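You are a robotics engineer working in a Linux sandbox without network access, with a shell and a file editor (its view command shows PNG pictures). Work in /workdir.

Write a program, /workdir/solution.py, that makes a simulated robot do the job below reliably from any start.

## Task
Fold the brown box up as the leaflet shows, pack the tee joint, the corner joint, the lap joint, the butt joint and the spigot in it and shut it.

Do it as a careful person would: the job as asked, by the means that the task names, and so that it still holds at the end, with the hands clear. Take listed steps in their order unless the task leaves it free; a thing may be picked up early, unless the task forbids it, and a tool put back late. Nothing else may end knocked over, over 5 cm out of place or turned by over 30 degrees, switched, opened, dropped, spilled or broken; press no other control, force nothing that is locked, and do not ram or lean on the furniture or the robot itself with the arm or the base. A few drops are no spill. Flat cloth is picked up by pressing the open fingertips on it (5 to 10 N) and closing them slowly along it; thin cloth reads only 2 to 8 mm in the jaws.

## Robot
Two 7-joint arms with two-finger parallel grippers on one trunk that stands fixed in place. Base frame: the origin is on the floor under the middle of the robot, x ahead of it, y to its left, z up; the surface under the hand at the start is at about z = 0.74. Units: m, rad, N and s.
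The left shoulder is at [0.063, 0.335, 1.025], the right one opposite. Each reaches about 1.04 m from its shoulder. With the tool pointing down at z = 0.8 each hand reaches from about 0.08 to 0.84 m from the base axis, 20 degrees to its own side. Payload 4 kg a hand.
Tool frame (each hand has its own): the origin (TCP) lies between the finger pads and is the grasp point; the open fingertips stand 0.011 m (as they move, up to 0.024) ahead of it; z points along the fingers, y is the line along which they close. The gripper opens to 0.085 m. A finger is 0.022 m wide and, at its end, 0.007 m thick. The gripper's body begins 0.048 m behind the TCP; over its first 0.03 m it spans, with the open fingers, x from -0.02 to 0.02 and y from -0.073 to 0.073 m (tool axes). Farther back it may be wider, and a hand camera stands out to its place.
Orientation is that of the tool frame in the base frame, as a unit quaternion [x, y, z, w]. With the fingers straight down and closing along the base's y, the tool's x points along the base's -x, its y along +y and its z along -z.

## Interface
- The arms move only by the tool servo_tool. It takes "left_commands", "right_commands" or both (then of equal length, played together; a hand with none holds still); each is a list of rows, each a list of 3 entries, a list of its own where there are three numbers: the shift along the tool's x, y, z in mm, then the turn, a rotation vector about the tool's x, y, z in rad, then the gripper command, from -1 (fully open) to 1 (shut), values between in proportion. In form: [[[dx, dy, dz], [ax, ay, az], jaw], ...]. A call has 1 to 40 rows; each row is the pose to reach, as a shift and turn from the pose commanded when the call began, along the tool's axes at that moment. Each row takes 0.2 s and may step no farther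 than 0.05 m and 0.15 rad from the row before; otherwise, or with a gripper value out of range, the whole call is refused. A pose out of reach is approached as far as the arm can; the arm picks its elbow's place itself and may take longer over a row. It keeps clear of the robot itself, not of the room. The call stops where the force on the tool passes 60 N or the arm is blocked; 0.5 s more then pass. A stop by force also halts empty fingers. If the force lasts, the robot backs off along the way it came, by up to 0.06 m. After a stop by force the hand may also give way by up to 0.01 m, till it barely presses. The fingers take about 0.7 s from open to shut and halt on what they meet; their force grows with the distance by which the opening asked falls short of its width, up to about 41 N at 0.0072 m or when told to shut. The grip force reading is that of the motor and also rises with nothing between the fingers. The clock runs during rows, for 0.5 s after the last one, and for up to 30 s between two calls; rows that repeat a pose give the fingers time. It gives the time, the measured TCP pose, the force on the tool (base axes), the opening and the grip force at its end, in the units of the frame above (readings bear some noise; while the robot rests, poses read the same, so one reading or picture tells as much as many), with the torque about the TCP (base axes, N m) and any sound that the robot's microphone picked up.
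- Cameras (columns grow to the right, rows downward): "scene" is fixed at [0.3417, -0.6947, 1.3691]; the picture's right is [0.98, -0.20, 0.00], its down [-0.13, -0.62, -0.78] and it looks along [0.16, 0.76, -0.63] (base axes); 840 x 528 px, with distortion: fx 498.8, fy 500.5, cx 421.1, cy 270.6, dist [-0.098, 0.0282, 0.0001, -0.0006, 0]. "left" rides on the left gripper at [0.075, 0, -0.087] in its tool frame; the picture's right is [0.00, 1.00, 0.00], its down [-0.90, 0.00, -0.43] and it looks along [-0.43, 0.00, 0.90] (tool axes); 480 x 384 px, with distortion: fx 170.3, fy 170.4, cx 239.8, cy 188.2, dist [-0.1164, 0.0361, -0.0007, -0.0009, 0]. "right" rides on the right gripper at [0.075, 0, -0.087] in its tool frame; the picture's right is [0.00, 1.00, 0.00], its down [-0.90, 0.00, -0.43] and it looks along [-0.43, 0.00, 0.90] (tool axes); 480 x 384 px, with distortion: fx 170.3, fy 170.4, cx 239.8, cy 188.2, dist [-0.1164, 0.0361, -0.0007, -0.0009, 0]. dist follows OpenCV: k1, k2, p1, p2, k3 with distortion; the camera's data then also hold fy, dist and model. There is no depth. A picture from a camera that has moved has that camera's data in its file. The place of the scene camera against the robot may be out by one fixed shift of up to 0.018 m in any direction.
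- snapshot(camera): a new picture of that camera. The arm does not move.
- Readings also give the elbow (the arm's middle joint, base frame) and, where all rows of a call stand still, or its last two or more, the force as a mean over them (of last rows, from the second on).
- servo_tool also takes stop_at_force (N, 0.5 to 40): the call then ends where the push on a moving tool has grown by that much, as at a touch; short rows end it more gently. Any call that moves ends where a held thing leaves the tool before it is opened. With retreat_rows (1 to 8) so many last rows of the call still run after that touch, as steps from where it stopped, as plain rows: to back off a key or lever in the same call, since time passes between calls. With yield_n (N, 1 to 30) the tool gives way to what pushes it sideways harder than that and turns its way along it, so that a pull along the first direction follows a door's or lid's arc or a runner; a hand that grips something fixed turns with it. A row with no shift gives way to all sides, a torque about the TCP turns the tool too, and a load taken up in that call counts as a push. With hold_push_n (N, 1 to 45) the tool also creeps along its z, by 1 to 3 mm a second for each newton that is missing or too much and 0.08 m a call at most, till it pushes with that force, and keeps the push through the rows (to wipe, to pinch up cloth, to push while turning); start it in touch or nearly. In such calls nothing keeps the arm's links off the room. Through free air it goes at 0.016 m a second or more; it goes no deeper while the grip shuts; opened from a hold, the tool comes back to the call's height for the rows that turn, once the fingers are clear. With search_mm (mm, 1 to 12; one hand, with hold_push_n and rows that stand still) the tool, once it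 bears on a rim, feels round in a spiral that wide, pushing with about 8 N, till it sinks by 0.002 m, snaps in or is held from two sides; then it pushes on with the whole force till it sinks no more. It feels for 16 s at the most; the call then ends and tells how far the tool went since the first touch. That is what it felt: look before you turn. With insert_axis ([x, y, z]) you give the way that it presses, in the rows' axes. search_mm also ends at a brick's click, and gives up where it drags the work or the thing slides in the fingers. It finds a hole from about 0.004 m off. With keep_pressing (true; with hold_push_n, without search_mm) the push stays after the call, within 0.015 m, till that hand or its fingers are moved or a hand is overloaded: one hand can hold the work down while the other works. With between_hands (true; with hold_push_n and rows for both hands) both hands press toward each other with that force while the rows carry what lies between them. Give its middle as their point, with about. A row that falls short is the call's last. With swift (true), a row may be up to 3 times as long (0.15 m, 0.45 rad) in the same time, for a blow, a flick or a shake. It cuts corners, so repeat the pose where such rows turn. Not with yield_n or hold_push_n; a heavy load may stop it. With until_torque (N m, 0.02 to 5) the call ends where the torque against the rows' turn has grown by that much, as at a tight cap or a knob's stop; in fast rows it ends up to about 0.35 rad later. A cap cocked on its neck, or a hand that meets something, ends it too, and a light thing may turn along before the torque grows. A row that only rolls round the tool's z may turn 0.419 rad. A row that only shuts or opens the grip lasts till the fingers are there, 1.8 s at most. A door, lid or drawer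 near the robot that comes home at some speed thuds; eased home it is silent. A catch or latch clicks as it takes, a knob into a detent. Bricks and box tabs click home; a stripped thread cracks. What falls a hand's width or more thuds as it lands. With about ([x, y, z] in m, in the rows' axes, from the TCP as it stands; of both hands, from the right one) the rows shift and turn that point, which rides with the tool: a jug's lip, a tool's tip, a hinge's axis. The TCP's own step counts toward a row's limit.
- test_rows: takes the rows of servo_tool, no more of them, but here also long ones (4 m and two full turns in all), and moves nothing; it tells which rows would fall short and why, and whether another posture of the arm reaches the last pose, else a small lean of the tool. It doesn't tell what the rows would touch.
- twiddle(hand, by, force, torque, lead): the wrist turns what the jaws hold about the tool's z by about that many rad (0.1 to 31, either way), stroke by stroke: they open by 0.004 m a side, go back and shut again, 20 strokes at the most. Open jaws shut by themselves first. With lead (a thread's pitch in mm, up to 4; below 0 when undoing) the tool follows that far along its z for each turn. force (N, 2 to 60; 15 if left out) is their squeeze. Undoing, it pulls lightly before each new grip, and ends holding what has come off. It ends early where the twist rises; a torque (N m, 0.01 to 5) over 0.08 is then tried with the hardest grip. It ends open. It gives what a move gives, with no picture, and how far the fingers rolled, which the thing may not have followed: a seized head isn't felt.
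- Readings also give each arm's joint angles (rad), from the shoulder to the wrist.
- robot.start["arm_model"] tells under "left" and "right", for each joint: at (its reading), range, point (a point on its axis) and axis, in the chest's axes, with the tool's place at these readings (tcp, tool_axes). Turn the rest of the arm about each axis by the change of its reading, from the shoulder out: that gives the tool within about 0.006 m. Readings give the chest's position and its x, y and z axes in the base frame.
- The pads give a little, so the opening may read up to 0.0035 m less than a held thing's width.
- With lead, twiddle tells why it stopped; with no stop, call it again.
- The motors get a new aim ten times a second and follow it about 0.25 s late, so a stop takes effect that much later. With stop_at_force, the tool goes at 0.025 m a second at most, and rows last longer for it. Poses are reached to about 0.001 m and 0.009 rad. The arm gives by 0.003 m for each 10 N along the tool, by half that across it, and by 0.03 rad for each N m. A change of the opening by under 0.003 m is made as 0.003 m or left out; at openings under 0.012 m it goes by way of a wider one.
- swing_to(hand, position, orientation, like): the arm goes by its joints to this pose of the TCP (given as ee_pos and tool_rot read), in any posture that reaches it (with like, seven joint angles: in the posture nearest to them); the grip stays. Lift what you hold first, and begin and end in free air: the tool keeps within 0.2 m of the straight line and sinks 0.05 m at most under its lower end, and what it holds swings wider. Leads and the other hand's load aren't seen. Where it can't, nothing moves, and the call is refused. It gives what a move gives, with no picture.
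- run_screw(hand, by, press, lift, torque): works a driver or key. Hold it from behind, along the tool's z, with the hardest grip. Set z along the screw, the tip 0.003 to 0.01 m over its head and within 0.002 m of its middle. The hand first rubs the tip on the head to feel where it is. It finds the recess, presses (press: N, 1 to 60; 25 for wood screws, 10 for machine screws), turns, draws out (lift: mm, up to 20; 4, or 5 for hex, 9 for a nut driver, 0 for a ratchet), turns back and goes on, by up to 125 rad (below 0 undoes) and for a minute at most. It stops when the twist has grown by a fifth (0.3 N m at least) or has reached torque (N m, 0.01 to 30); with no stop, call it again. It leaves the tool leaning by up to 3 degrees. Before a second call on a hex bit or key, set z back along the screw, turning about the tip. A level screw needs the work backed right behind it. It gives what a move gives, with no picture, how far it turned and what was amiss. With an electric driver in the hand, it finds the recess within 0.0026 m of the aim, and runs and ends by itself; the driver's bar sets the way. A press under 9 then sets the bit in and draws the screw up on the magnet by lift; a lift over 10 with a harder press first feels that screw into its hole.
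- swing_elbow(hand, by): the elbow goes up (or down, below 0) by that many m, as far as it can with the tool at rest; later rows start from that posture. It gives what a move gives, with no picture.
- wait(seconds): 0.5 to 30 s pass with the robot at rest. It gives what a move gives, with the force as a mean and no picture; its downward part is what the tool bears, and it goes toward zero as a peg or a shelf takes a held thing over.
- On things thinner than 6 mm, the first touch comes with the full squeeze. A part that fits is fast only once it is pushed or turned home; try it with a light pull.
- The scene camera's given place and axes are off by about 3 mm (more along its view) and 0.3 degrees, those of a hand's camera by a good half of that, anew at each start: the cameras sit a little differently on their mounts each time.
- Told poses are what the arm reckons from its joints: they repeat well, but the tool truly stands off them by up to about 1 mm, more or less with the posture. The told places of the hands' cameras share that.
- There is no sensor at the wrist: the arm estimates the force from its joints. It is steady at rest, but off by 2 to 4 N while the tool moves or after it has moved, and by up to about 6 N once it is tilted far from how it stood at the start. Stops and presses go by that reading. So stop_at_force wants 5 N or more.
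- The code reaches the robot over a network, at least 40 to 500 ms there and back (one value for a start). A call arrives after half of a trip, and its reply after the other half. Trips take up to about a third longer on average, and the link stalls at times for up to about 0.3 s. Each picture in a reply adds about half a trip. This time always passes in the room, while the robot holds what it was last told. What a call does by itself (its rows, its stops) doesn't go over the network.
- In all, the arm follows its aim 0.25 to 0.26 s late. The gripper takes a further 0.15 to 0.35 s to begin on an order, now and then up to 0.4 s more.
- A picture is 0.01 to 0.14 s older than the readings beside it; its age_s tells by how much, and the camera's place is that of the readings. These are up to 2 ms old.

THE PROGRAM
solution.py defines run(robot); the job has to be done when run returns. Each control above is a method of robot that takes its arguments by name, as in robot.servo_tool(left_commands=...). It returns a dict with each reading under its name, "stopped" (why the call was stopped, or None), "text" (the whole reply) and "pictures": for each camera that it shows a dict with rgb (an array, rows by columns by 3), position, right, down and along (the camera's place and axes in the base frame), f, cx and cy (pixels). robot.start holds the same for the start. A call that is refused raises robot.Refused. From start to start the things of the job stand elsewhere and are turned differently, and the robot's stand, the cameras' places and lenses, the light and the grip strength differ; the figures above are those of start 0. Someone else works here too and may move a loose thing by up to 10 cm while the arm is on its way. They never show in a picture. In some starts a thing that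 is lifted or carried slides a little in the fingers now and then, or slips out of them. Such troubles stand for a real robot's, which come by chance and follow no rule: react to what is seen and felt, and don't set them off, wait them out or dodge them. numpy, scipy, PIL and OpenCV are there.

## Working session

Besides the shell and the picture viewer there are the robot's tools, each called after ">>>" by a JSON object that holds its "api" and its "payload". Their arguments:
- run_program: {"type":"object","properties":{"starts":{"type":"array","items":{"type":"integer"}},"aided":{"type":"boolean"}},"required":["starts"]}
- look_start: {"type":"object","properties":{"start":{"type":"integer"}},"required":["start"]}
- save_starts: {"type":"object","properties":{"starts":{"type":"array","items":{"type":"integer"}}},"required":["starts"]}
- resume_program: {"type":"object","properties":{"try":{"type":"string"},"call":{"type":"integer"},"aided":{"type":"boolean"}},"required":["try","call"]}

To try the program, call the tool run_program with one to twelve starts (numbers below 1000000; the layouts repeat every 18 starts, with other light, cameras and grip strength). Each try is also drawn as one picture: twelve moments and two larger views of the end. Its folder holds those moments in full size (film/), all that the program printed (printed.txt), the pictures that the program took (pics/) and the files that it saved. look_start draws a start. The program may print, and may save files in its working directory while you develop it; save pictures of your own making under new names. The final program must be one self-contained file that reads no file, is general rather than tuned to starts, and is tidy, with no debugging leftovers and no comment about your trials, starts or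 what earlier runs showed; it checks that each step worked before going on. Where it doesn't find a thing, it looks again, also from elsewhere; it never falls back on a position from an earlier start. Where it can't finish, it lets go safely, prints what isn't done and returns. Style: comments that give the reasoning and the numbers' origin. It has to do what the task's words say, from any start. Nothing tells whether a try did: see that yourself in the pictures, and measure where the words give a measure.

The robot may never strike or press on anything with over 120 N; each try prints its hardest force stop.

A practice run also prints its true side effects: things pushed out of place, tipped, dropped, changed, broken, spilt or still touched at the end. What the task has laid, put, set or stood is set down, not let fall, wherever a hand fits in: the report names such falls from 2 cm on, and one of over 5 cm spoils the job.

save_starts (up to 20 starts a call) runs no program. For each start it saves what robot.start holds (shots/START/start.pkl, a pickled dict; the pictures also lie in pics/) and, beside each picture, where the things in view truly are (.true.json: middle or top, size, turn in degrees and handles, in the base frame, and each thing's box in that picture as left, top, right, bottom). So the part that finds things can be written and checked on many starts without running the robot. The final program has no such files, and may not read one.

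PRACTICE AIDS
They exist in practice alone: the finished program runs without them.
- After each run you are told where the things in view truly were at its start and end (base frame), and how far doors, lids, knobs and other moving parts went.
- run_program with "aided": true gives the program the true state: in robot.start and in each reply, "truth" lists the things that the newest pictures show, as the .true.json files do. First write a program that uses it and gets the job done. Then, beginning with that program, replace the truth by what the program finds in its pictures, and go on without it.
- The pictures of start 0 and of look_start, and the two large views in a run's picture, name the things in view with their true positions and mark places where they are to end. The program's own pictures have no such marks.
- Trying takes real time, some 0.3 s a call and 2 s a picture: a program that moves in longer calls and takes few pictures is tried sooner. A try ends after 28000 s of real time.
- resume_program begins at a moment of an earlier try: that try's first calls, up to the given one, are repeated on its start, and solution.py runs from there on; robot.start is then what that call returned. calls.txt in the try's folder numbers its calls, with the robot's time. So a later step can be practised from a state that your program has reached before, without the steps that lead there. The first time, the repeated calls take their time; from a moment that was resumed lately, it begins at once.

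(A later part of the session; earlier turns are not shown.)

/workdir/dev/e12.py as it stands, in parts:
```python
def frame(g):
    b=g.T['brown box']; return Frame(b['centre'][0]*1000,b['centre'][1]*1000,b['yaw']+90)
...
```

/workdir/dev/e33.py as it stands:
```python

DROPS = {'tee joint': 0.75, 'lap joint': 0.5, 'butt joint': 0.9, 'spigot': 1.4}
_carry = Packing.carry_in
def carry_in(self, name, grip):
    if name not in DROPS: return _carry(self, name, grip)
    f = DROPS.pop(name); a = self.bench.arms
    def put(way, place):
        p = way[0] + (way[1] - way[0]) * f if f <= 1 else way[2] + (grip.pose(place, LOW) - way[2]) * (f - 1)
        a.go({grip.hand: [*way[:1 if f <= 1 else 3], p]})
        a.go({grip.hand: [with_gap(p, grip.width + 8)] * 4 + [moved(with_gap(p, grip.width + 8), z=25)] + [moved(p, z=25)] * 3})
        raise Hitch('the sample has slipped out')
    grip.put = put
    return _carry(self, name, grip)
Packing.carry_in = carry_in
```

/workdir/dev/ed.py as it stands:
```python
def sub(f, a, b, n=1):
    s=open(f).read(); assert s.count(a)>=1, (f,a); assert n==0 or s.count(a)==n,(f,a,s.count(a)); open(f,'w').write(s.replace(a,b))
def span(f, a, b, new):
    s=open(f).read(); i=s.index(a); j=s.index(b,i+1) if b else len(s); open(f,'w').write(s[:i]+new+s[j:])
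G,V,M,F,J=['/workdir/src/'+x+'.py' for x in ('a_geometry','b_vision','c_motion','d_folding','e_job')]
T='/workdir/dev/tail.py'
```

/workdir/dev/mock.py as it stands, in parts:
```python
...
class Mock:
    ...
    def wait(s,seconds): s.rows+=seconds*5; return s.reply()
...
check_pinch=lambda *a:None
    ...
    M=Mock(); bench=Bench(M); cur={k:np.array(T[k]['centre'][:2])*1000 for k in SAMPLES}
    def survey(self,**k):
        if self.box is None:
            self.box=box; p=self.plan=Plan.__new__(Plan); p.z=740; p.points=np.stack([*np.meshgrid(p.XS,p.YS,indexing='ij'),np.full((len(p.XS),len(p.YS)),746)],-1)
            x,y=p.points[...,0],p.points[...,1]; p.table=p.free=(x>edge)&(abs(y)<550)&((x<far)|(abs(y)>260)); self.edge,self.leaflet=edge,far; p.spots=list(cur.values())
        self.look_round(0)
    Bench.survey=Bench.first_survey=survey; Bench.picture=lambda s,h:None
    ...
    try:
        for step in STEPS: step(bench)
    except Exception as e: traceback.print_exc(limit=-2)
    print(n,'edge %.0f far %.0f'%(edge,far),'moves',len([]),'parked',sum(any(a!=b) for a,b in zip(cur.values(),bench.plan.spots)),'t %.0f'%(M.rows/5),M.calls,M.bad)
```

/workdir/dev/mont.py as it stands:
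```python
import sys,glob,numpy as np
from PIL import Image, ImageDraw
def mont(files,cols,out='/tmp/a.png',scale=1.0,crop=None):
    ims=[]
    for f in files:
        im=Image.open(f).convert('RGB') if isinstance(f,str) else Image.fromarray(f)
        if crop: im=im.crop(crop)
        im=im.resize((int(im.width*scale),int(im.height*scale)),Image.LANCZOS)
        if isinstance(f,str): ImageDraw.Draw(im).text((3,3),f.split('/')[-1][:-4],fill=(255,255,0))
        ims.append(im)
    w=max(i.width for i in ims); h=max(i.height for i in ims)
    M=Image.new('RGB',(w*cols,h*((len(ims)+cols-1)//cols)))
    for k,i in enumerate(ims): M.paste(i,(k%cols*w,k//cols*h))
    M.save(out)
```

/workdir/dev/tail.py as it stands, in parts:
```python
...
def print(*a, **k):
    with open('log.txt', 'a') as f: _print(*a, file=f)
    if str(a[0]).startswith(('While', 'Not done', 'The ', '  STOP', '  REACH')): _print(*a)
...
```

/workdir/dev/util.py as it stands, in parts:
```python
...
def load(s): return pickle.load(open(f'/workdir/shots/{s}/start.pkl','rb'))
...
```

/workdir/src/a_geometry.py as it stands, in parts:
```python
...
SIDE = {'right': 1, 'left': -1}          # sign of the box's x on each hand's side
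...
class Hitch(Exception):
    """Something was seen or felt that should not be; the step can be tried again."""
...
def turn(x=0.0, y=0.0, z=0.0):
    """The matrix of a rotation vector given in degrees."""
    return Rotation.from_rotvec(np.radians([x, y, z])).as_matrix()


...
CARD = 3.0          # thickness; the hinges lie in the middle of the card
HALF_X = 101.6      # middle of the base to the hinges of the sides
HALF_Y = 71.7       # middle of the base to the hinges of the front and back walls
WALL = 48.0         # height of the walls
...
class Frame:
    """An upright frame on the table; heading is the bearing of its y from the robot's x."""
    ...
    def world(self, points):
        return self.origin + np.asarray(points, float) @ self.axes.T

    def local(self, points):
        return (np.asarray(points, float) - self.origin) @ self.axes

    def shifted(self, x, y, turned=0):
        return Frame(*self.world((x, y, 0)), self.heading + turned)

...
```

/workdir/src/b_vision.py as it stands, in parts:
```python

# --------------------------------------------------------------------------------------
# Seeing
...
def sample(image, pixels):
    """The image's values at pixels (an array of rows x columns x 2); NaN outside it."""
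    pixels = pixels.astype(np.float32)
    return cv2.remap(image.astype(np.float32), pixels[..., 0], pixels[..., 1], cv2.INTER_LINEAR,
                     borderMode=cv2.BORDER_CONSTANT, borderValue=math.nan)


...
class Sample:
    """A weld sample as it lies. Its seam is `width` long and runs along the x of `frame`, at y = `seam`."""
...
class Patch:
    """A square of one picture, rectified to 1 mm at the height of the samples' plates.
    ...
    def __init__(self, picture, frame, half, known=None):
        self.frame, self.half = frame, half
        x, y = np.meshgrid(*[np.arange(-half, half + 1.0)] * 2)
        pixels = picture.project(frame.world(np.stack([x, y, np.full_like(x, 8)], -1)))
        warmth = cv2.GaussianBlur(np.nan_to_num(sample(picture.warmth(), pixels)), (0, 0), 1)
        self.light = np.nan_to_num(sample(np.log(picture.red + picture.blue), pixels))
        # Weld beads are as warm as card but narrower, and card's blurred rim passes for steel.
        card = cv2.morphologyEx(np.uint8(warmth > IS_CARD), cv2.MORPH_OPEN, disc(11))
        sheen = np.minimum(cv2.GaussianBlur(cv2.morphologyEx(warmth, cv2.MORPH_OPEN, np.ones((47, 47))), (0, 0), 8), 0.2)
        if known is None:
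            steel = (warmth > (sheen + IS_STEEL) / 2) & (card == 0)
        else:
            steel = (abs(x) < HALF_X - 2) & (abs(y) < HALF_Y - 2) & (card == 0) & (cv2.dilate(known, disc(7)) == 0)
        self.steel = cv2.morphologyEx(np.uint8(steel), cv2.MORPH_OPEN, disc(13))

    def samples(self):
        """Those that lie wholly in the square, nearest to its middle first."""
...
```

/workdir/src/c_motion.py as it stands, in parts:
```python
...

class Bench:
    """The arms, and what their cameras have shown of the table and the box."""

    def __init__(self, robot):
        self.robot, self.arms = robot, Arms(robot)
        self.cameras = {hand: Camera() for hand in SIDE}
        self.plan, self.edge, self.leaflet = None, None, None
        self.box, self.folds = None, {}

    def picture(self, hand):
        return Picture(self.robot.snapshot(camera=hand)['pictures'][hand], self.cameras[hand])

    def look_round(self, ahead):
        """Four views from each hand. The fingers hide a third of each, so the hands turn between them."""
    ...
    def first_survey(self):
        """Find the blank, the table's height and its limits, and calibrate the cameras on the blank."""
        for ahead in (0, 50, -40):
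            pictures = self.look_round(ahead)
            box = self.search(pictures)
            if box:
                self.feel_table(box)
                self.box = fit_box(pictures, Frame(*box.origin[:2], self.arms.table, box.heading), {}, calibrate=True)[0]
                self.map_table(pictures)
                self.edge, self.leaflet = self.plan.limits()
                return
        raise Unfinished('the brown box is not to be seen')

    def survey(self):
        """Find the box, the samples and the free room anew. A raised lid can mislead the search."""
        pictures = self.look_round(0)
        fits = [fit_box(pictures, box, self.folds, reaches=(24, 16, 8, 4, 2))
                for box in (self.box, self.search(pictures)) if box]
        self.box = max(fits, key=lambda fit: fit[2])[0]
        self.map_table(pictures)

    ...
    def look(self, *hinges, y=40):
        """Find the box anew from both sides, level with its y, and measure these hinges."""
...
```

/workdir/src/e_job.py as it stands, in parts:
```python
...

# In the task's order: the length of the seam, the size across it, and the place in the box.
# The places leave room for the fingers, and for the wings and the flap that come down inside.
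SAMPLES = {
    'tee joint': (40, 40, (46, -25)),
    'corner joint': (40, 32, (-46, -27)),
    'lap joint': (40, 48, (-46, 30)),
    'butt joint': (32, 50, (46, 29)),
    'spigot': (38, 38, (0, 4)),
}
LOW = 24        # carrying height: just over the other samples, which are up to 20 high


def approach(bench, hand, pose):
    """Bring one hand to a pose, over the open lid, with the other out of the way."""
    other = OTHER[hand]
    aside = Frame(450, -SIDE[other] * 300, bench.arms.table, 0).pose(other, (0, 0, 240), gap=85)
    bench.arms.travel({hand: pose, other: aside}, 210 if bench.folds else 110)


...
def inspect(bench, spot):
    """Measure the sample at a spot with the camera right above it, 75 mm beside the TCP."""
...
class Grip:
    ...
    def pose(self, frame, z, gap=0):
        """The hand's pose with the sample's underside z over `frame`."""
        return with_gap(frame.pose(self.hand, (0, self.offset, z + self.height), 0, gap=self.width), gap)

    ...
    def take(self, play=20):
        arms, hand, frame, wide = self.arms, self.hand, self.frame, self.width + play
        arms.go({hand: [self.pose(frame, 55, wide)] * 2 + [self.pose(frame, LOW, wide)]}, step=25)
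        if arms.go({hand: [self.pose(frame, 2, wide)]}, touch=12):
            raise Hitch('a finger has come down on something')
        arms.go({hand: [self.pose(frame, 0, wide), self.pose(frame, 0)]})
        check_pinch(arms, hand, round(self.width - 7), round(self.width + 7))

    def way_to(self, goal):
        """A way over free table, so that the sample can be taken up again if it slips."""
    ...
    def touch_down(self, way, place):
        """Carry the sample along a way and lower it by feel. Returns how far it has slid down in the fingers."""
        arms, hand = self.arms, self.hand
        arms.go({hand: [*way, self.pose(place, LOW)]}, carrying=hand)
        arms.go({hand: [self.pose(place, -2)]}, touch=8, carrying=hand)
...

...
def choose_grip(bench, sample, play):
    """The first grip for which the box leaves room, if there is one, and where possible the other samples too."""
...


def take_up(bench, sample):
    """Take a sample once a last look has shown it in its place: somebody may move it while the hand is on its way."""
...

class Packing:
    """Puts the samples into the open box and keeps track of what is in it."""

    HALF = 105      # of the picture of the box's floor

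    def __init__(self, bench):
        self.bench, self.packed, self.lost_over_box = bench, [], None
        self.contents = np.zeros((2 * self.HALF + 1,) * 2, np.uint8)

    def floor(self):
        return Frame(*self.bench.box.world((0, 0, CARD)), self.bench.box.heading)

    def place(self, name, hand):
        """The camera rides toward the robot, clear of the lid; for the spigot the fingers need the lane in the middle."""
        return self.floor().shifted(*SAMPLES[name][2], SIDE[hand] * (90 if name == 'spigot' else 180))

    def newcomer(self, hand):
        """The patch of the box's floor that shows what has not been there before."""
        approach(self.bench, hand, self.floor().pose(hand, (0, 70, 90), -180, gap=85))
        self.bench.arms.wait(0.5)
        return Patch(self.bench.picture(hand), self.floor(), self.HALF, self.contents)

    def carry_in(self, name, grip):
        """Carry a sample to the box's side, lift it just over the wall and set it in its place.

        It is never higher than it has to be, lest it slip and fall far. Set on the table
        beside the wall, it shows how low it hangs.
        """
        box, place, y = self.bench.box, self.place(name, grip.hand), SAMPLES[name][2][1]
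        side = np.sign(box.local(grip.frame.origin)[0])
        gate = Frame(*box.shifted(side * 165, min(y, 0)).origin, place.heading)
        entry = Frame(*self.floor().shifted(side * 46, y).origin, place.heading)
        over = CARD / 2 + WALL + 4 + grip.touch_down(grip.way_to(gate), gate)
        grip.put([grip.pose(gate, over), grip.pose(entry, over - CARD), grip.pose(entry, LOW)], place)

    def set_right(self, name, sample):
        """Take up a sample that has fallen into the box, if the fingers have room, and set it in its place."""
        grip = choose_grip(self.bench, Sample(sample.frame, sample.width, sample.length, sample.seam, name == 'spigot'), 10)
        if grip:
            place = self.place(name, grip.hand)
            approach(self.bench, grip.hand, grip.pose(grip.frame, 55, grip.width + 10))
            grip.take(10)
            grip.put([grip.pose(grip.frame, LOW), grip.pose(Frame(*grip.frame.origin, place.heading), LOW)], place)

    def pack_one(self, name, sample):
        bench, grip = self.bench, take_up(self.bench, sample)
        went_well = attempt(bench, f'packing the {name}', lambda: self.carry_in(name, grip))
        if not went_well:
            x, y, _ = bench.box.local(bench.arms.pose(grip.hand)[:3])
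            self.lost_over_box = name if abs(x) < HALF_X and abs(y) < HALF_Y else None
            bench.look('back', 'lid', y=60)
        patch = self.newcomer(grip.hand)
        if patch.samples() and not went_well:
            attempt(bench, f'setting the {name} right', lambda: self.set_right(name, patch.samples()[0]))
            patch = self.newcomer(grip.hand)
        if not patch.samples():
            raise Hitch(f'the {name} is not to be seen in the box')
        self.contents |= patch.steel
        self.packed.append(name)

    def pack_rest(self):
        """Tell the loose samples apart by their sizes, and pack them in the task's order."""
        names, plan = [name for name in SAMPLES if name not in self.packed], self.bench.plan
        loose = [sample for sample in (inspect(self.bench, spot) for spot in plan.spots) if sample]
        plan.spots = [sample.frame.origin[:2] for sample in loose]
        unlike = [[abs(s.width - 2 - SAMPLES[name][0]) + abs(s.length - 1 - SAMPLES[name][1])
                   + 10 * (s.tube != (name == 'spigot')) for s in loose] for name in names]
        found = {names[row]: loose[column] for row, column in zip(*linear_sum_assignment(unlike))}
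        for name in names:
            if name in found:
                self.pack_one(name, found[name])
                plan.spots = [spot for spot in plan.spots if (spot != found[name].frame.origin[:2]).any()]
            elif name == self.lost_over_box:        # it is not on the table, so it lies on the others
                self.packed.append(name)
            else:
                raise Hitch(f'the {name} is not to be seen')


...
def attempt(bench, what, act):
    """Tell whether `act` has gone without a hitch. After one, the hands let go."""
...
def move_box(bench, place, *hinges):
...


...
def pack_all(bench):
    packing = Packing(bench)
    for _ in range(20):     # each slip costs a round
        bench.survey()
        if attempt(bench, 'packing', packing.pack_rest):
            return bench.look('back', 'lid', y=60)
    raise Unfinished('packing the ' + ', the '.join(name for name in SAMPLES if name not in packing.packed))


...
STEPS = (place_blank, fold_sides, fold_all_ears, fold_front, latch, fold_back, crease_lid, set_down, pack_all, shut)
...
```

>>> {"api": "resume_program", "payload": {"try": "083_start152", "call": 228, "aided": true}}

```text
start 152: the program ran to its end; ended at 1462 s after 463 calls; force stops 0; side effects: tee joint was let fall 4 cm into its place; lap joint was let fall 4 cm into its place; picture: runs/087_start152/film.png
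truly, at the start (base frame, m): brown box middle [0.472, -0.032, 0.741], turned -119.0 degrees; tee joint middle [0.478, 0.214, 0.75], turned -78.0 degrees; brown box inside top [0.474, -0.033, 0.743], turned -119.0 degrees; corner joint middle [0.376, 0.202, 0.75], turned -99.0 degrees; lap joint middle [0.5, 0.308, 0.748], turned 108.0 degrees; butt joint middle [0.553, -0.269, 0.747], turned 73.0 degrees; spigot middle [0.436, -0.293, 0.75], turned -21.0 degrees; brown box left front ear middle [0.449, 0.125, 0.741], turned to -0.0 degrees (shut 90.0, open 0.0); brown box right back ear middle [0.493, -0.188, 0.741], turned to 0.0 degrees (shut 90.0, open 0.0); brown box left side middle [0.534, 0.077, 0.741], turned to 0.0 degrees (shut 90.0, open 0.0); brown box right lid wing middle [0.58, -0.226, 0.741], turned to 0.0 degrees (shut 90.0, open 0.0); brown box right side middle [0.41, -0.142, 0.741], turned to 0.0 degrees (shut 90.0, open 0.0); brown box back wall middle [0.556, -0.08, 0.741], turned to -0.0 degrees (shut 90.0, open 0.0); brown box lid middle [0.634, -0.124, 0.741], turned to 0.0 degrees (shut 90.0, open 0.0); brown box left back ear middle [0.617, 0.03, 0.741], turned to 0.0 degrees (shut 90.0, open 0.0); brown box front wall middle [0.389, 0.015, 0.741], turned to -0.0 degrees (shut 90.0, open 0.0)
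truly, at the end (base frame, m): brown box middle [0.39, -0.06, 0.741], turned -90.0 degrees; tee joint middle [0.366, 0.015, 0.753], turned 92.0 degrees; brown box inside top [0.392, -0.06, 0.743], turned -90.0 degrees; corner joint middle [0.364, -0.022, 0.763], turned 77.0 degrees; lap joint middle [0.406, 0.051, 0.76], turned -93.0 degrees; butt joint middle [0.609, -0.334, 0.747], turned 79.0 degrees; spigot middle [0.436, -0.293, 0.75], turned -21.0 degrees; brown box right lid wing middle [0.54, -0.156, 0.831], turned to 94.7 degrees (shut 90.0, open 0.0); brown box left lid wing middle [0.541, 0.035, 0.831], turned to 95.0 degrees (shut 90.0, open 0.0); brown box lid flap middle [0.601, -0.061, 0.877], turned to 49.6 degrees (shut 90.0, open 0.0); brown box right back ear middle [0.459, -0.134, 0.765], turned to 88.0 degrees (shut 90.0, open 0.0); brown box lid middle [0.549, -0.06, 0.815], turned to -0.4 degrees (shut 90.0, open 0.0); brown box left side middle [0.39, 0.041, 0.766], turned to 91.5 degrees (shut 90.0, open 0.0); brown box right side middle [0.389, -0.161, 0.766], turned to 91.4 degrees (shut 90.0, open 0.0); brown box left back ear middle [0.459, 0.014, 0.765], turned to 87.9 degrees (shut 90.0, open 0.0)
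truly, parts that move: brown box left front ear turns from 90 (shut) to 0 (open) degrees: -0 at the start, -0 to -0 on the way, -0 at the end; brown box right back ear turns from 90 (shut) to 0 (open) degrees: 0 at the start, 0 to 88.2 on the way, 88 at the end; brown box left side turns from 90 (shut) to 0 (open) degrees: 0 at the start, 0 to 91.5 on the way, 91.5 at the end; brown box right lid wing turns from 90 (shut) to 0 (open) degrees: 0 at the start, 0 to 159.3 on the way, 94.7 at the end; brown box right side turns from 90 (shut) to 0 (open) degrees: 0 at the start, 0 to 91.5 on the way, 91.4 at the end; brown box back wall turns from 90 (shut) to 0 (open) degrees: -0 at the start, -0 to 43.3 on the way, 40.1 at the end; brown box lid turns from 90 (shut) to 0 (open) degrees: 0 at the start, -0.4 to 0.1 on the way, -0.4 at the end; brown box left back ear turns from 90 (shut) to 0 (open) degrees: 0 at the start, 0 to 88 on the way, 87.9 at the end
While packing the tee joint: the sample has slipped out
While packing the lap joint: the sample has slipped out
While packing: the lap joint is not to be seen in the box
While packing: the lap joint is not to be seen
While packing: the lap joint is not to be seen
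While packing: the lap joint is not to be seen
While packing: the lap joint is not to be seen
While packing: the lap joint is not to be seen
While packing: the lap joint is not to be seen
While packing: the lap joint is not to be seen
While packing: the lap joint is not to be seen
While packing: the lap joint is not to be seen
While packing: the lap joint is not to be seen
While packing: the lap joint is not to be seen
While packing: the lap joint is not to be seen
While packing: the lap joint is not to be seen
While packing: the lap joint is not to be seen
While packing: the lap joint is not to be seen
While packing: the lap joint is not to be seen
While packing: the lap joint is not to be seen
While packing: the lap joint is not to be seen
While packing: the lap joint is not to be seen
Not done: packing the lap joint, the butt joint, the spigot
```

```bash
cd /workdir; cat runs/087_start152/log.txt | cut -c1-200
```

```text
== pack_all 228 real 0
survey 240 [390.4 -60.3 740.2] -0.0 limits 285.0 612.5 [378. 225.] [ 438. -290.] [479. 215.] [501. 311.] [ 613. -337.]
While packing the tee joint: the sample has slipped out
  moved 257-269 tee jo [478. 214.] [366.  15. 753.] 
look 270 t=607 [392.2 -60.4] 0.1 back=42 lid=-2 n 343 0 | err [ 2.2 -0.4] 0.1  front=89 rim=88 back=40 flap=50 rs=91 rbe=88 rw=95 ls=92 lbe=88 lw=95
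  hang 285 20.3 w 40.0
  moved 278-289 corner [376. 224.] [364. -22. 763.] 37
While packing the lap joint: the sample has slipped out
  moved 291-303 lap jo [500. 308.] [406.  51. 760.] 90
look 304 t=692 [392.  -60.4] -0.0 back=42 lid=-2 n 321 1 | err [ 2.  -0.4] -0.0  front=89 rim=88 inner=91 back=40 flap=50 rs=91 rbe=88 rw=95 ls=92 lbe=88 lw=95
While packing: the lap joint is not to be seen in the box
survey 321 [390.7 -60.3 740.2] -0.1 limits 285.0 612.5 [ 438. -290.] [ 614. -337.]
While packing: the lap joint is not to be seen
survey 341 [390.7 -60.4 740.2] -0.1 limits 285.0 612.5 [ 439. -290.] [ 614. -337.]
While packing: the lap joint is not to be seen
survey 361 [390.9 -60.4 740.2] -0.0 limits 285.0 612.5 [ 439. -290.] [ 614. -337.]
While packing: the lap joint is not to be seen
survey 381 [390.8 -60.3 740.2] -0.0 limits 287.5 612.5 [ 438. -290.] [ 613. -337.]
While packing: the lap joint is not to be seen
survey 401 [390.7 -60.4 740.2] -0.0 limits 285.0 612.5 [ 438. -290.] [ 614. -337.]
While packing: the lap joint is not to be seen
survey 421 [390.8 -60.3 740.2] -0.1 limits 287.5 612.5 [ 438. -290.] [ 614. -337.]
While packing: the lap joint is not to be seen
survey 441 [390.7 -60.3 740.2] -0.1 limits 285.0 612.5 [ 438. -290.] [ 614. -337.]
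While packing: the lap joint is not to be seen
survey 461 [390.8 -60.4 740.2] -0.1 limits 285.0 612.5 [ 438. -290.] [ 614. -337.]
While packing: the lap joint is not to be seen
survey 481 [390.9 -60.4 740.2] -0.0 limits 287.5 612.5 [ 438. -290.] [ 614. -337.]
While packing: the lap joint is not to be seen
survey 501 [390.8 -60.4 740.2] -0.1 limits 285.0 612.5 [ 438. -290.] [ 613. -337.]
While packing: the lap joint is not to be seen
survey 521 [390.7 -60.2 740.2] -0.1 limits 285.0 612.5 [ 438. -290.] [ 613. -337.]
While packing: the lap joint is not to be seen
survey 541 [390.8 -60.5 740.2] -0.0 limits 287.5 612.5 [ 438. -290.] [ 614. -337.]
While packing: the lap joint is not to be seen
survey 561 [390.7 -60.4 740.2] -0.0 limits 285.0 612.5 [ 438. -290.] [ 614. -337.]
While packing: the lap joint is not to be seen
survey 581 [390.8 -60.4 740.2] -0.0 limits 285.0 612.5 [ 439. -290.] [ 613. -337.]
While packing: the lap joint is not to be seen
survey 601 [390.8 -60.3 740.2] -0.1 limits 287.5 612.5 [ 438. -290.] [ 613. -337.]
While packing: the lap joint is not to be seen
survey 621 [390.7 -60.3 740.2] -0.0 limits 287.5 612.5 [ 438. -290.] [ 614. -337.]
While packing: the lap joint is not to be seen
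survey 641 [390.8 -60.3 740.2] -0.1 limits 285.0 612.5 [ 438. -290.] [ 613. -337.]
While packing: the lap joint is not to be seen
survey 661 [390.8 -60.4 740.2] -0.1 limits 287.5 612.5 [ 439. -290.] [ 614. -337.]
While packing: the lap joint is not to be seen
survey 681 [390.8 -60.4 740.2] -0.0 limits 285.0 612.5 [ 439. -290.] [ 614. -337.]
While packing: the lap joint is not to be seen
Not done: packing the lap joint, the butt joint, the spigot 
real 1004
```

```bash
cd /workdir; python3 - <<'EOF'
import sys,glob,json
sys.path.insert(0,'dev')
from mont import mont
F=sorted(glob.glob('runs/087_start152/pics/*.png'))
G=[f for f in F if 'scene' not in f]
for f in G[:45]:
    j=json.load(open(f[:-4]+'.json')); print(f.split('/')[-1],[round(x*1000) for x in j['position']],end='; ')
EOF
```

```text
273_left.png [470, 173, 995]; 275_right.png [355, -180, 1116]; 276_left.png [354, 180, 1117]; 278_right.png [450, -125, 1117]; 279_left.png [450, 124, 1117]; 281_right.png [507, -151, 1137]; 282_left.png [506, 149, 1137]; 284_right.png [481, -185, 1118]; 285_left.png [479, 184, 1116]; 289_left.png [379, 225, 897]; 292_right.png [438, -290, 897]; 295_left.png [480, 215, 897]; 298_left.png [502, 310, 897]; 302_right.png [614, -337, 897]; 304_left.png [554, 227, 904]; 317_right.png [450, -295, 996]; 318_left.png [450, 172, 997]; 321_left.png [386, -62, 930]; 324_left.png [386, -62, 929]; 326_left.png [457, 211, 906]; 338_left.png [387, -61, 931]; 340_left.png [576, 331, 903]; 353_right.png [452, -295, 996]; 354_left.png [451, 174, 995]; 357_left.png [386, -60, 931]; 362_right.png [355, -181, 1117]; 363_left.png [354, 181, 1117]; 365_right.png [450, -125, 1118]; 366_left.png [449, 126, 1117]; 368_right.png [507, -152, 1138]; 369_left.png [506, 151, 1137]; 371_right.png [480, -186, 1118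]; 372_left.png [478, 186, 1117]; 375_right.png [438, -291, 898]; 378_right.png [614, -337, 898]; 383_right.png [355, -181, 1117]; 384_left.png [354, 182, 1116]; 386_right.png [450, -126, 1118]; 387_left.png [449, 126, 1117]; 389_right.png [506, -151, 1137]; 390_left.png [506, 151, 1137]; 392_right.png [480, -186, 1118]; 393_left.png [479, 186, 1117]; 396_right.png [438, -290, 897]; 399_right.png [614, -338, 897]; 
```

```bash
cd /workdir; python3 - <<'EOF'
import sys,glob,json
sys.path.insert(0,'dev')
from mont import mont
d='runs/087_start152/pics/'
mont([d+x+'.png' for x in ('321_left','338_left','357_left','354_left','369_left','372_left')],3,scale=1.1,crop=(60,20,420,320))
EOF
```

```text
(no output)
```

View /tmp/a.png

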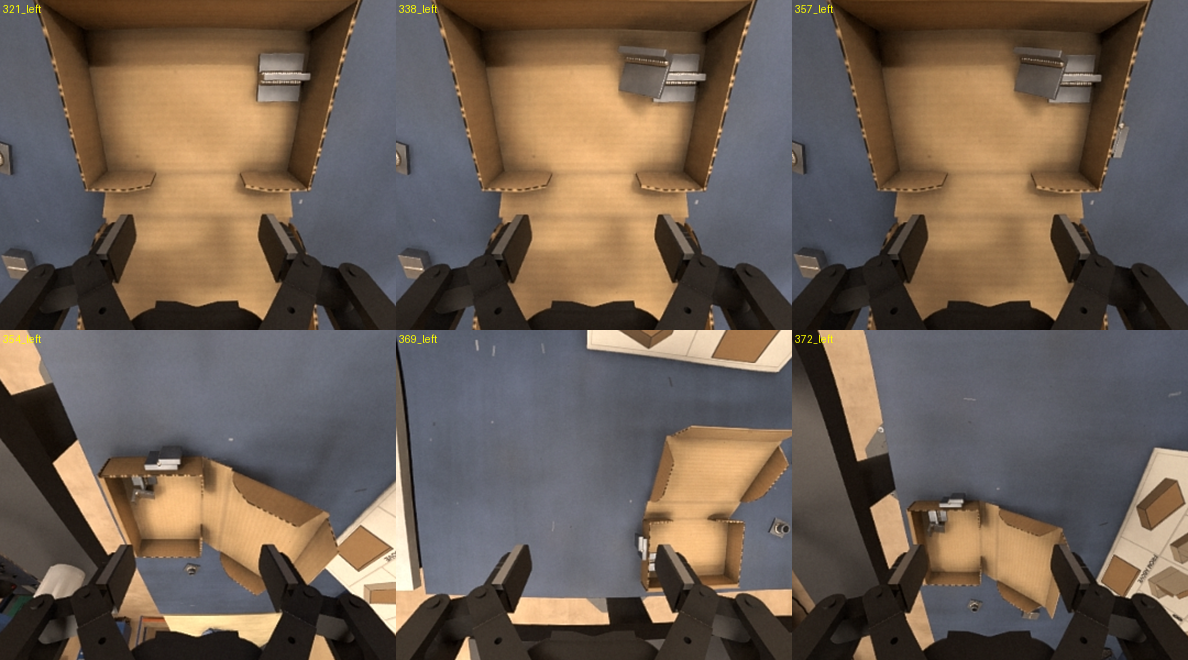

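```bash
cd /workdir; for d in runs/0[5-8]*; do [ -f $d/log.txt ] || continue; if grep -q "slipped out" $d/log.txt; then echo "## $d"; grep -B2 -A2 "slipped out" $d/log.txt | grep -v -e look -e survey | cut -c1-150; fi; done | grep -v '^--' | head -90; echo; for d in runs/0[5-8]*; do [ -f $d/log.txt ] && grep -q '== pack_all' $d/log.txt && echo -n "${d#runs/} "; done
```

```text
## runs/063_start133
  STOP 302 stopped in row 8 (left hand): the held thing left the tool; the commanded pose is now the measured one
While packing the corner joint: the sample has slipped out
  moved 298-307 corner [601. 314.] [567. 275. 750.] 
While packing: the corner joint is not in the box
  STOP 339 stopped in row 27 (left hand): the held thing left the tool; the commanded pose is now the measured one
While packing the corner joint: the sample has slipped out
  moved 335-344 corner [567. 275.] [ 406. -130.  753.] 
  STOP 353 stopped in row 22 (left hand): the held thing left the tool; the commanded pose is now the measured one
While packing the lap joint: the sample has slipped out
  moved 349-358 lap jo [727. 284.] [469. 121. 748.] 
While packing: the lap joint is not in the box
## runs/066_start133
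  moved 269-274 tee jo [840.  73.] [728. 150. 750.] 
  STOP 280 stopped in row 10 (left hand): the held thing left the tool; the commanded pose is now the measured one
While packing the tee joint: the sample has slipped out
  STOP 281 stopped in row 1 (left hand): the held thing left the tool; the commanded pose is now the measured one
  moved 276-286 tee jo [728. 150.] [433. 106. 750.] 
## runs/081_start159
  STOP 258 stopped in row 7 (left hand): the held thing left the tool; the commanded pose is now the measured one
While packing the tee joint: the sample has slipped out
  moved 254-264 tee jo [337. 212.] [359. 114. 750.] 
## runs/087_start152
== pack_all 228 real 0
While packing the tee joint: the sample has slipped out
  moved 257-269 tee jo [478. 214.] [366.  15. 753.] 
  hang 285 20.3 w 40.0
  moved 278-289 corner [376. 224.] [364. -22. 763.] 37
While packing the lap joint: the sample has slipped out
  moved 291-303 lap jo [500. 308.] [406.  51. 760.] 90

056_start122 063_start129 063_start133 063_start135 063_start139 066_start133 067_start138 067_start143 067_start145 067_start146 081_start148 081_start152 081_start154 081_start155 081_start159 081_start161 083_start152 087_start152 
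```

```bash
cd /workdir; cat > /tmp/p5.py <<'EOF'
exec(open('/workdir/dev/ed.py').read())
span(J,"# In the task's order: the length","LOW = 24",'''# In the task's order: the length of the seam, the size across it, and the place in the box.
# The places leave room for the fingers, and for the wings and the flap that come down inside.
# Up to the last, they keep the floor along both sides free for a sample that slips on its way in.
SAMPLES = {
    'tee joint': (40, 40, (30, -26)),
    'corner joint': (40, 32, (-30, -27)),
    'lap joint': (40, 48, (-30, 30)),
    'butt joint': (32, 50, (23, 30)),
    'spigot': (38, 38, (64, 22)),
}
''')
sub(J,"check_pinch(arms, hand, round(self.width - 7), round(self.width + 7))","check_pinch(arms, hand, 12, round(self.width + 7))")
span(J,"class Packing:","# ----------------------------------------------------------------------------------","""class Packing:
    \"\"\"Puts the samples into the open box and keeps track of what is in it.\"\"\"

    HALF = 130      # of the picture of the box's floor, which takes in the sides

    def __init__(self, bench):
        self.bench, self.packed = bench, []
        self.contents = np.zeros((2 * self.HALF + 1,) * 2, np.uint8)
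        self.lost_at_box, self.lost_where = None, None

    def floor(self):
        return Frame(*self.bench.box.world((0, 0, CARD)), self.bench.box.heading)

    def place(self, name, hand):
        \"\"\"The camera rides toward the robot, clear of the lid; by the side, the fingers must close along it.\"\"\"
        return self.floor().shifted(*SAMPLES[name][2], SIDE[hand] * (90 if name == 'spigot' else 180))

    def newcomer(self, hand):
        \"\"\"The patch of the box's floor that shows what has not been there before.\"\"\"
        approach(self.bench, hand, self.floor().pose(hand, (0, 70, 90), -180, gap=85))
        self.bench.arms.wait(0.5)
        return Patch(self.bench.picture(hand), self.floor(), self.HALF, self.contents)

    def make_way(self, point):
        \"\"\"Slide the box sideways, away from a sample that lies too close to it.\"\"\"
        box = self.bench.box
        y = np.clip(box.origin[1] + 45 * np.sign(box.local(point)[0]), -120, 0)     # as far as shutting it allows
        move_box(self.bench, Frame(box.origin[0], y, box.origin[2], 0), 'back', 'lid')

    def carry_in(self, name, grip):
        \"\"\"Carry a sample to the middle of the box's side, lift it just over the wall and set it in its place.

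        It is never higher than it has to be, lest it slip and fall far. Set on the table
        beside the wall, it shows how low it hangs.
        \"\"\"
        box, place = self.bench.box, self.place(name, grip.hand)
        side = np.sign(box.local(grip.frame.origin)[0])
        gate = Frame(*box.shifted(side * 165, 0).origin, place.heading)
        entry = Frame(*self.floor().shifted(side * 50, 0).origin, place.heading)
        over = CARD / 2 + WALL + 4 + grip.touch_down(grip.way_to(gate), gate)
        grip.put([grip.pose(gate, over), grip.pose(entry, over - CARD), grip.pose(entry, LOW)], place)

    def set_right(self, name, fallen):
        \"\"\"Take up a sample that has fallen into the box, if the fingers have room, and set it in its place.
        The hand stands square to the walls, 20 mm from them at least, and its jaws square the sample.\"\"\"
        floor = self.floor()
        x, y, _ = floor.local(fallen.frame.origin)
        sizes = abs(turn(z=fallen.frame.heading - floor.heading)[:2, :2]) @ (fallen.width, fallen.length)
        grip = choose_grip(self.bench, Sample(floor.shifted(np.clip(x, -82, 82), y), *sizes, 0, False), 10)
        if grip:
            place = self.place(name, grip.hand)
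            approach(self.bench, grip.hand, grip.pose(grip.frame, 55, grip.width + 10))
            grip.take(10)
            middle = [Frame(*floor.origin, frame.heading) for frame in (grip.frame, place)]     # room to turn
            grip.put([grip.pose(frame, LOW) for frame in (grip.frame, *middle)], place)

    def pack_one(self, name, sample):
        bench = self.bench
        if not choose_grip(bench, sample, 20):
            self.make_way(sample.frame.origin)
        grip = take_up(bench, sample)
        went_well = attempt(bench, f'packing the {name}', lambda: self.carry_in(name, grip))
        if not went_well:
            where = bench.arms.pose(grip.hand)[:3]
            if (abs(bench.box.local(where)[:2]) < (140, HALF_Y)).all():
                self.lost_at_box, self.lost_where = name, where
            bench.look('back', 'lid', y=60)
        patch = self.newcomer(grip.hand)
        if patch.samples() and not went_well:
            attempt(bench, f'setting the {name} right', lambda: self.set_right(name, patch.samples()[0]))
            patch = self.newcomer(grip.hand)
        if not patch.samples():
            raise Hitch(f'the {name} is not to be seen in the box')
        self.contents |= patch.steel
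        self.packed.append(name)

    def pack_rest(self):
        \"\"\"Tell the loose samples apart by their sizes, and pack them in the task's order.\"\"\"
        names, plan = [name for name in SAMPLES if name not in self.packed], self.bench.plan
        loose = [sample for sample in (inspect(self.bench, spot) for spot in plan.spots) if sample]
        plan.spots = [sample.frame.origin[:2] for sample in loose]
        unlike = [[abs(s.width - 2 - SAMPLES[name][0]) + abs(s.length - 1 - SAMPLES[name][1])
                   + 10 * (s.tube != (name == 'spigot')) for s in loose] for name in names]
        found = {names[row]: loose[column] for row, column in zip(*linear_sum_assignment(unlike))}
        for name in names:
            if name in found:
                self.pack_one(name, found[name])
                plan.spots = [spot for spot in plan.spots if (spot != found[name].frame.origin[:2]).any()]
            elif name != self.lost_at_box:
                raise Hitch(f'the {name} is not to be seen')
            elif self.lost_where is not None:
                self.make_way(self.lost_where)
                self.lost_where = None
                raise Hitch(f'the {name} may have been hidden by the box')
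            else:       # it is not on the table, so it lies on the others
                self.packed.append(name)


""")
sub(V,"steel = (abs(x) < HALF_X - 2) & (abs(y) < HALF_Y - 2)","steel = (abs(x) < HALF_X + 20) & (abs(y) < HALF_Y - 2)")
sub(J,"""    for _ in range(20):     # each slip costs a round
        bench.survey()
""","""    for ahead in VIEWS * 5:     # each slip costs a round
        bench.survey(ahead)
""")
sub(M,"for ahead in (0, 50, -40):","for ahead in VIEWS:")
sub(M,"def survey(self):","def survey(self, ahead=0):")
sub(M,"pictures = self.look_round(0)","pictures = self.look_round(ahead)")
sub(M,"class Bench:","VIEWS = (0, 50, -40)        # how much farther ahead the hands look from when they have to look again\n\n\nclass Bench:")
s=open('/workdir/dev/mock.py').read().replace("def survey(self,**k):","def survey(self,*a):").replace("self.look_round(0)","[self.look_round(a) for a in VIEWS]").replace("for step in STEPS: step(bench)","""for step in STEPS:
            step(bench)
            if step is set_down and len(sys.argv)>1: move_box(bench,Frame(bench.box.origin[0],float(sys.argv[1]),740,0))"""); open('/workdir/dev/mock.py','w').write(s)
EOF
python3 /tmp/p5.py; for y in "" 0 -120; do python3 dev/mock.py $y 2>&1 | cut -c1-250 | sed "s/('lift', 'close'): 7.,* *//; s/('hold_down', 'close'): 8.//" | grep -v '{}'; echo; done; grep -n "Patch(" src/*.py; sed -n '/^class Patch/,/self.steel =/p' src/b_vision.py
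```

```text
3 edge 385 far 840 moves 0 parked 0 t 716 237 {, ('shut_lid', 'right', 'reach'): 734}


src/e_job.py:60:    return next(iter(Patch(bench.picture(hand), frame, 60).samples()), None)
src/e_job.py:148:        seen = next(iter(Patch(bench.picture(grip.hand), grip.frame, 55).samples()), None)
src/e_job.py:210:        return Patch(self.bench.picture(hand), self.floor(), self.HALF, self.contents)
class Patch:
    """A square of one picture, rectified to 1 mm at the height of the samples' plates.

    For the box's floor, `known` is the mask of the samples that were there before.
    """

    def __init__(self, picture, frame, half, known=None):
        self.frame, self.half = frame, half
        x, y = np.meshgrid(*[np.arange(-half, half + 1.0)] * 2)
        pixels = picture.project(frame.world(np.stack([x, y, np.full_like(x, 8)], -1)))
        warmth = cv2.GaussianBlur(np.nan_to_num(sample(picture.warmth(), pixels)), (0, 0), 1)
        self.light = np.nan_to_num(sample(np.log(picture.red + picture.blue), pixels))
        # Weld beads are as warm as card but narrower, and card's blurred rim passes for steel.
        card = cv2.morphologyEx(np.uint8(warmth > IS_CARD), cv2.MORPH_OPEN, disc(11))
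        sheen = np.minimum(cv2.GaussianBlur(cv2.morphologyEx(warmth, cv2.MORPH_OPEN, np.ones((47, 47))), (0, 0), 8), 0.2)
        if known is None:
            steel = (warmth > (sheen + IS_STEEL) / 2) & (card == 0)
        else:
            steel = (abs(x) < HALF_X + 20) & (abs(y) < HALF_Y - 2) & (card == 0) & (cv2.dilate(known, disc(7)) == 0)
        self.steel = cv2.morphologyEx(np.uint8(steel), cv2.MORPH_OPEN, disc(13))
```

```bash
cd /workdir; sed -i 's/, -120, 0)     # as far/, -120, -10)     # as far/' src/e_job.py; sed -i "s/^DROPS = .*/DROPS = {'tee joint': 0.78, 'corner joint': 0.62, 'lap joint': 0.5, 'butt joint': 0.4, 'spigot': 0.95}; VIEWS = (0, 50)/" dev/e33.py; python3 dev/build.py from=083_start152:pack_all extra=e33.py
```

```text
resume 083_start152 call 228
```

>>> {"api": "resume_program", "payload": {"try": "083_start152", "call": 228, "aided": true}}

```text
start 152: the program ran to its end; ended at 1387 s after 425 calls; force stops 0; side effects: lap joint was let fall 4 cm into its place; picture: runs/088_start152/film.png
truly, at the start (base frame, m): brown box middle [0.472, -0.032, 0.741], turned -119.0 degrees; tee joint middle [0.478, 0.214, 0.75], turned -78.0 degrees; brown box inside top [0.474, -0.033, 0.743], turned -119.0 degrees; corner joint middle [0.376, 0.202, 0.75], turned -99.0 degrees; lap joint middle [0.5, 0.308, 0.748], turned 108.0 degrees; butt joint middle [0.553, -0.269, 0.747], turned 73.0 degrees; spigot middle [0.436, -0.293, 0.75], turned -21.0 degrees; brown box left front ear middle [0.449, 0.125, 0.741], turned to -0.0 degrees (shut 90.0, open 0.0); brown box right back ear middle [0.493, -0.188, 0.741], turned to 0.0 degrees (shut 90.0, open 0.0); brown box left side middle [0.534, 0.077, 0.741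], turned to 0.0 degrees (shut 90.0, open 0.0); brown box right lid wing middle [0.58, -0.226, 0.741], turned to 0.0 degrees (shut 90.0, open 0.0); brown box right side middle [0.41, -0.142, 0.741], turned to 0.0 degrees (shut 90.0, open 0.0); brown box back wall middle [0.556, -0.08, 0.741], turned to -0.0 degrees (shut 90.0, open 0.0); brown box lid middle [0.634, -0.124, 0.741], turned to 0.0 degrees (shut 90.0, open 0.0); brown box left back ear middle [0.617, 0.03, 0.741], turned to 0.0 degrees (shut 90.0, open 0.0); brown box front wall middle [0.389, 0.015, 0.741], turned to -0.0 degrees (shut 90.0, open 0.0)
truly, at the end (base frame, m): brown box middle [0.392, -0.12, 0.741], turned -90.0 degrees; tee joint middle [0.368, -0.149, 0.753], turned -1.0 degrees; brown box inside top [0.394, -0.12, 0.743], turned -90.0 degrees; corner joint middle [0.394, -0.039, 0.763], turned 39.0 degrees; lap joint middle [0.392, 0.008, 0.76], turned -97.0 degrees; butt joint middle [0.609, -0.334, 0.747], turned 79.0 degrees; spigot middle [0.436, -0.293, 0.75], turned -21.0 degrees; brown box left lid wing middle [0.542, -0.025, 0.831], turned to 95.0 degrees (shut 90.0, open 0.0); brown box left side middle [0.392, -0.019, 0.766], turned to 91.5 degrees (shut 90.0, open 0.0); brown box right lid wing middle [0.542, -0.216, 0.831], turned to 94.7 degrees (shut 90.0, open 0.0); brown box left back ear middle [0.461, -0.046, 0.765], turned to 87.9 degrees (shut 90.0, open 0.0); brown box lid flap middle [0.602, -0.12, 0.878], turned to 49.5 degrees (shut 90.0, open 0.0); brown box lid middle [0.551, -0.12, 0.815], turned to -0.4 degrees (shut 90.0, open 0.0); brown box wall top middle [0.323, -0.119, 0.79], turned to 84.7 degrees (shut 90.0, open 0.0); brown box back wall middle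 [0.482, -0.12, 0.757], turned to 40.4 degrees (shut 90.0, open 0.0); brown box right side middle [0.392, -0.221, 0.766], turned to 91.4 degrees (shut 90.0, open 0.0)
truly, parts that move: brown box left front ear turns from 90 (shut) to 0 (open) degrees: -0 at the start, -0 to -0 on the way, -0 at the end; brown box right back ear turns from 90 (shut) to 0 (open) degrees: 0 at the start, 0 to 88 on the way, 88 at the end; brown box left side turns from 90 (shut) to 0 (open) degrees: 0 at the start, 0 to 91.5 on the way, 91.5 at the end; brown box right lid wing turns from 90 (shut) to 0 (open) degrees: 0 at the start, 0 to 94.7 on the way, 94.7 at the end; brown box right side turns from 90 (shut) to 0 (open) degrees: 0 at the start, 0 to 91.4 on the way, 91.4 at the end; brown box back wall turns from 90 (shut) to 0 (open) degrees: -0 at the start, -0 to 40.4 on the way, 40.4 at the end; brown box lid turns from 90 (shut) to 0 (open) degrees: 0 at the start, -0.4 to 0 on the way, -0.4 at the end; brown box left back ear turns from 90 (shut) to 0 (open) degrees: 0 at the start, 0 to 87.9 on the way, 87.9 at the end
While packing the tee joint: the sample has slipped out
While packing the corner joint: the sample has slipped out
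While packing: the corner joint is not to be seen in the box
While packing: the corner joint may have been hidden by the box
While packing the lap joint: the sample has slipped out
While packing: the lap joint is not to be seen in the box
While packing: the lap joint may have been hidden by the box
While packing: the sample is no longer where it was
While packing: the sample is no longer where it was
While packing: the sample is no longer where it was
While packing: the sample is no longer where it was
While packing: the sample is no longer where it was
While packing: the sample is no longer where it was
Not done: packing the lap joint, the butt joint, the spigot
```

```bash
cd /workdir; cat runs/088_start152/log.txt | cut -c1-150 | head -70
```

```text
== pack_all 228 real 0
survey 240 [390.3 -60.3 740.2] -0.0 limits 285.0 612.5 [378. 225.] [ 438. -290.] [479. 215.] [501. 311.] [ 613. -337.]
While packing the tee joint: the sample has slipped out
  moved 257-269 tee jo [478. 214.] [391.  15. 753.] 
look 270 t=608 [392.1 -60. ] -0.0 back=41 lid=-1 n 342 0 | err [ 2.1 -0. ] -0.0  front=89 rim=88 inner=91 back=40 flap=50 rs=91 rbe=88 rw=95 ls=92 lbe
  moved 273-283 tee jo [391.  15.] [366. -89. 753.] 
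While packing the corner joint: the sample has slipped out
  moved 285-297 corner [376. 224.] [392.  21. 763.] 90
look 298 t=678 [392.  -60.1] 0.0 back=42 lid=-2 n 344 0 | err [ 2.  -0.1] 0.0  front=89 rim=88 inner=91 back=40 flap=50 rs=91 rbe=88 rw=95 ls=92 lbe=8
While packing: the corner joint is not to be seen in the box
survey 315 [391.1 -60.3 740.2] -0.0 limits 287.5 612.5 [ 438. -290.] [500. 311.] [ 613. -335.]
  moved 324-332 tee jo [366. -89.] [ 367. -134.  753.] 
  moved 324-332 corner [392.  21.] [393. -23. 763.] 90
look 333 t=756 [ 393.2 -105. ] 0.1 back=41 lid=-2 n 345 0 | err [ 2.2 -1. ] 0.1  front=89 rim=88 inner=91 back=40 flap=50 rs=91 rbe=88 rw=95 ls=92 lbe
While packing: the corner joint may have been hidden by the box
survey 347 [ 392.4 -105.3  740.2] 0.2 limits 285.0 612.5 [ 379. -217.] [ 438. -290.] [501. 311.] [ 614. -335.]
While packing the lap joint: the sample has slipped out
  moved 361-373 lap jo [500. 308.] [392.   8. 760.] 90
look 374 t=852 [ 393.3 -105.2] 0.2 back=42 lid=-2 n 320 1 | err [ 2.3 -0.2] 0.2  front=89 rim=86 inner=93 back=40 flap=50 rs=91 rbe=88 rw=95 ls=92 lbe
While packing: the lap joint is not to be seen in the box
survey 391 [ 392.7 -105.4  740.2] 0.1 limits 287.5 615.0 [ 378. -217.] [ 438. -290.] [ 612. -335.]
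  moved 400-408 tee jo [ 367. -134.] [ 368. -149.  753.] 
  moved 400-408 corner [393. -23.] [394. -39. 763.] 90
look 409 t=924 [ 394.  -120.2] -0.0 back=41 lid=-1 n 330 0 | err [ 2.  -0.2] -0.0  front=89 rim=86 inner=93 back=40 flap=50 rs=91 rbe=88 rw=95 ls=92 l
While packing: the lap joint may have been hidden by the box
survey 423 [ 393.3 -120.4  740.2] -0.1 limits 287.5 615.0 [394.  -1.] [ 438. -291.] [ 614. -335.] [ 664. -403.]
While packing: the sample is no longer where it was
survey 464 [ 393.6 -120.5  740.2] -0.1 limits 287.5 615.0 [393.  -1.] [ 438. -290.] [ 613. -335.]
While packing: the sample is no longer where it was
survey 502 [ 393.3 -120.2  740.2] -0.2 limits 285.0 615.0 [394.  -0.] [ 438. -290.] [ 614. -335.] [ 663. -403.]
While packing: the sample is no longer where it was
survey 543 [ 393.7 -120.6  740.2] -0.1 limits 287.5 615.0 [392.  -1.] [ 438. -291.] [ 613. -335.]
While packing: the sample is no longer where it was
survey 581 [ 393.2 -120.4  740.2] -0.1 limits 285.0 615.0 [396.  -0.] [ 438. -290.] [ 614. -335.] [ 659. -401.]
While packing: the sample is no longer where it was
survey 622 [ 393.6 -120.5  740.2] -0.1 limits 287.5 615.0 [ 372. -234.] [391.  -1.] [ 438. -290.] [ 613. -335.]
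While packing: the sample is no longer where it was
Not done: packing the lap joint, the butt joint, the spigot 
real 1450
```

```bash
cd /workdir; ls; wc -l src/*; ls runs | tail -15
```

```text
dev
pics
runs
shots
solution.py
src
start0
  197 src/a_geometry.py
  321 src/b_vision.py
  253 src/c_motion.py
  401 src/d_folding.py
  427 src/e_job.py
 1599 total
079_start143
080_start143
081_start148
081_start152
081_start154
081_start155
081_start159
081_start161
082_start152
083_start152
084_start152
085_start152
086_start152
087_start152
088_start152
```

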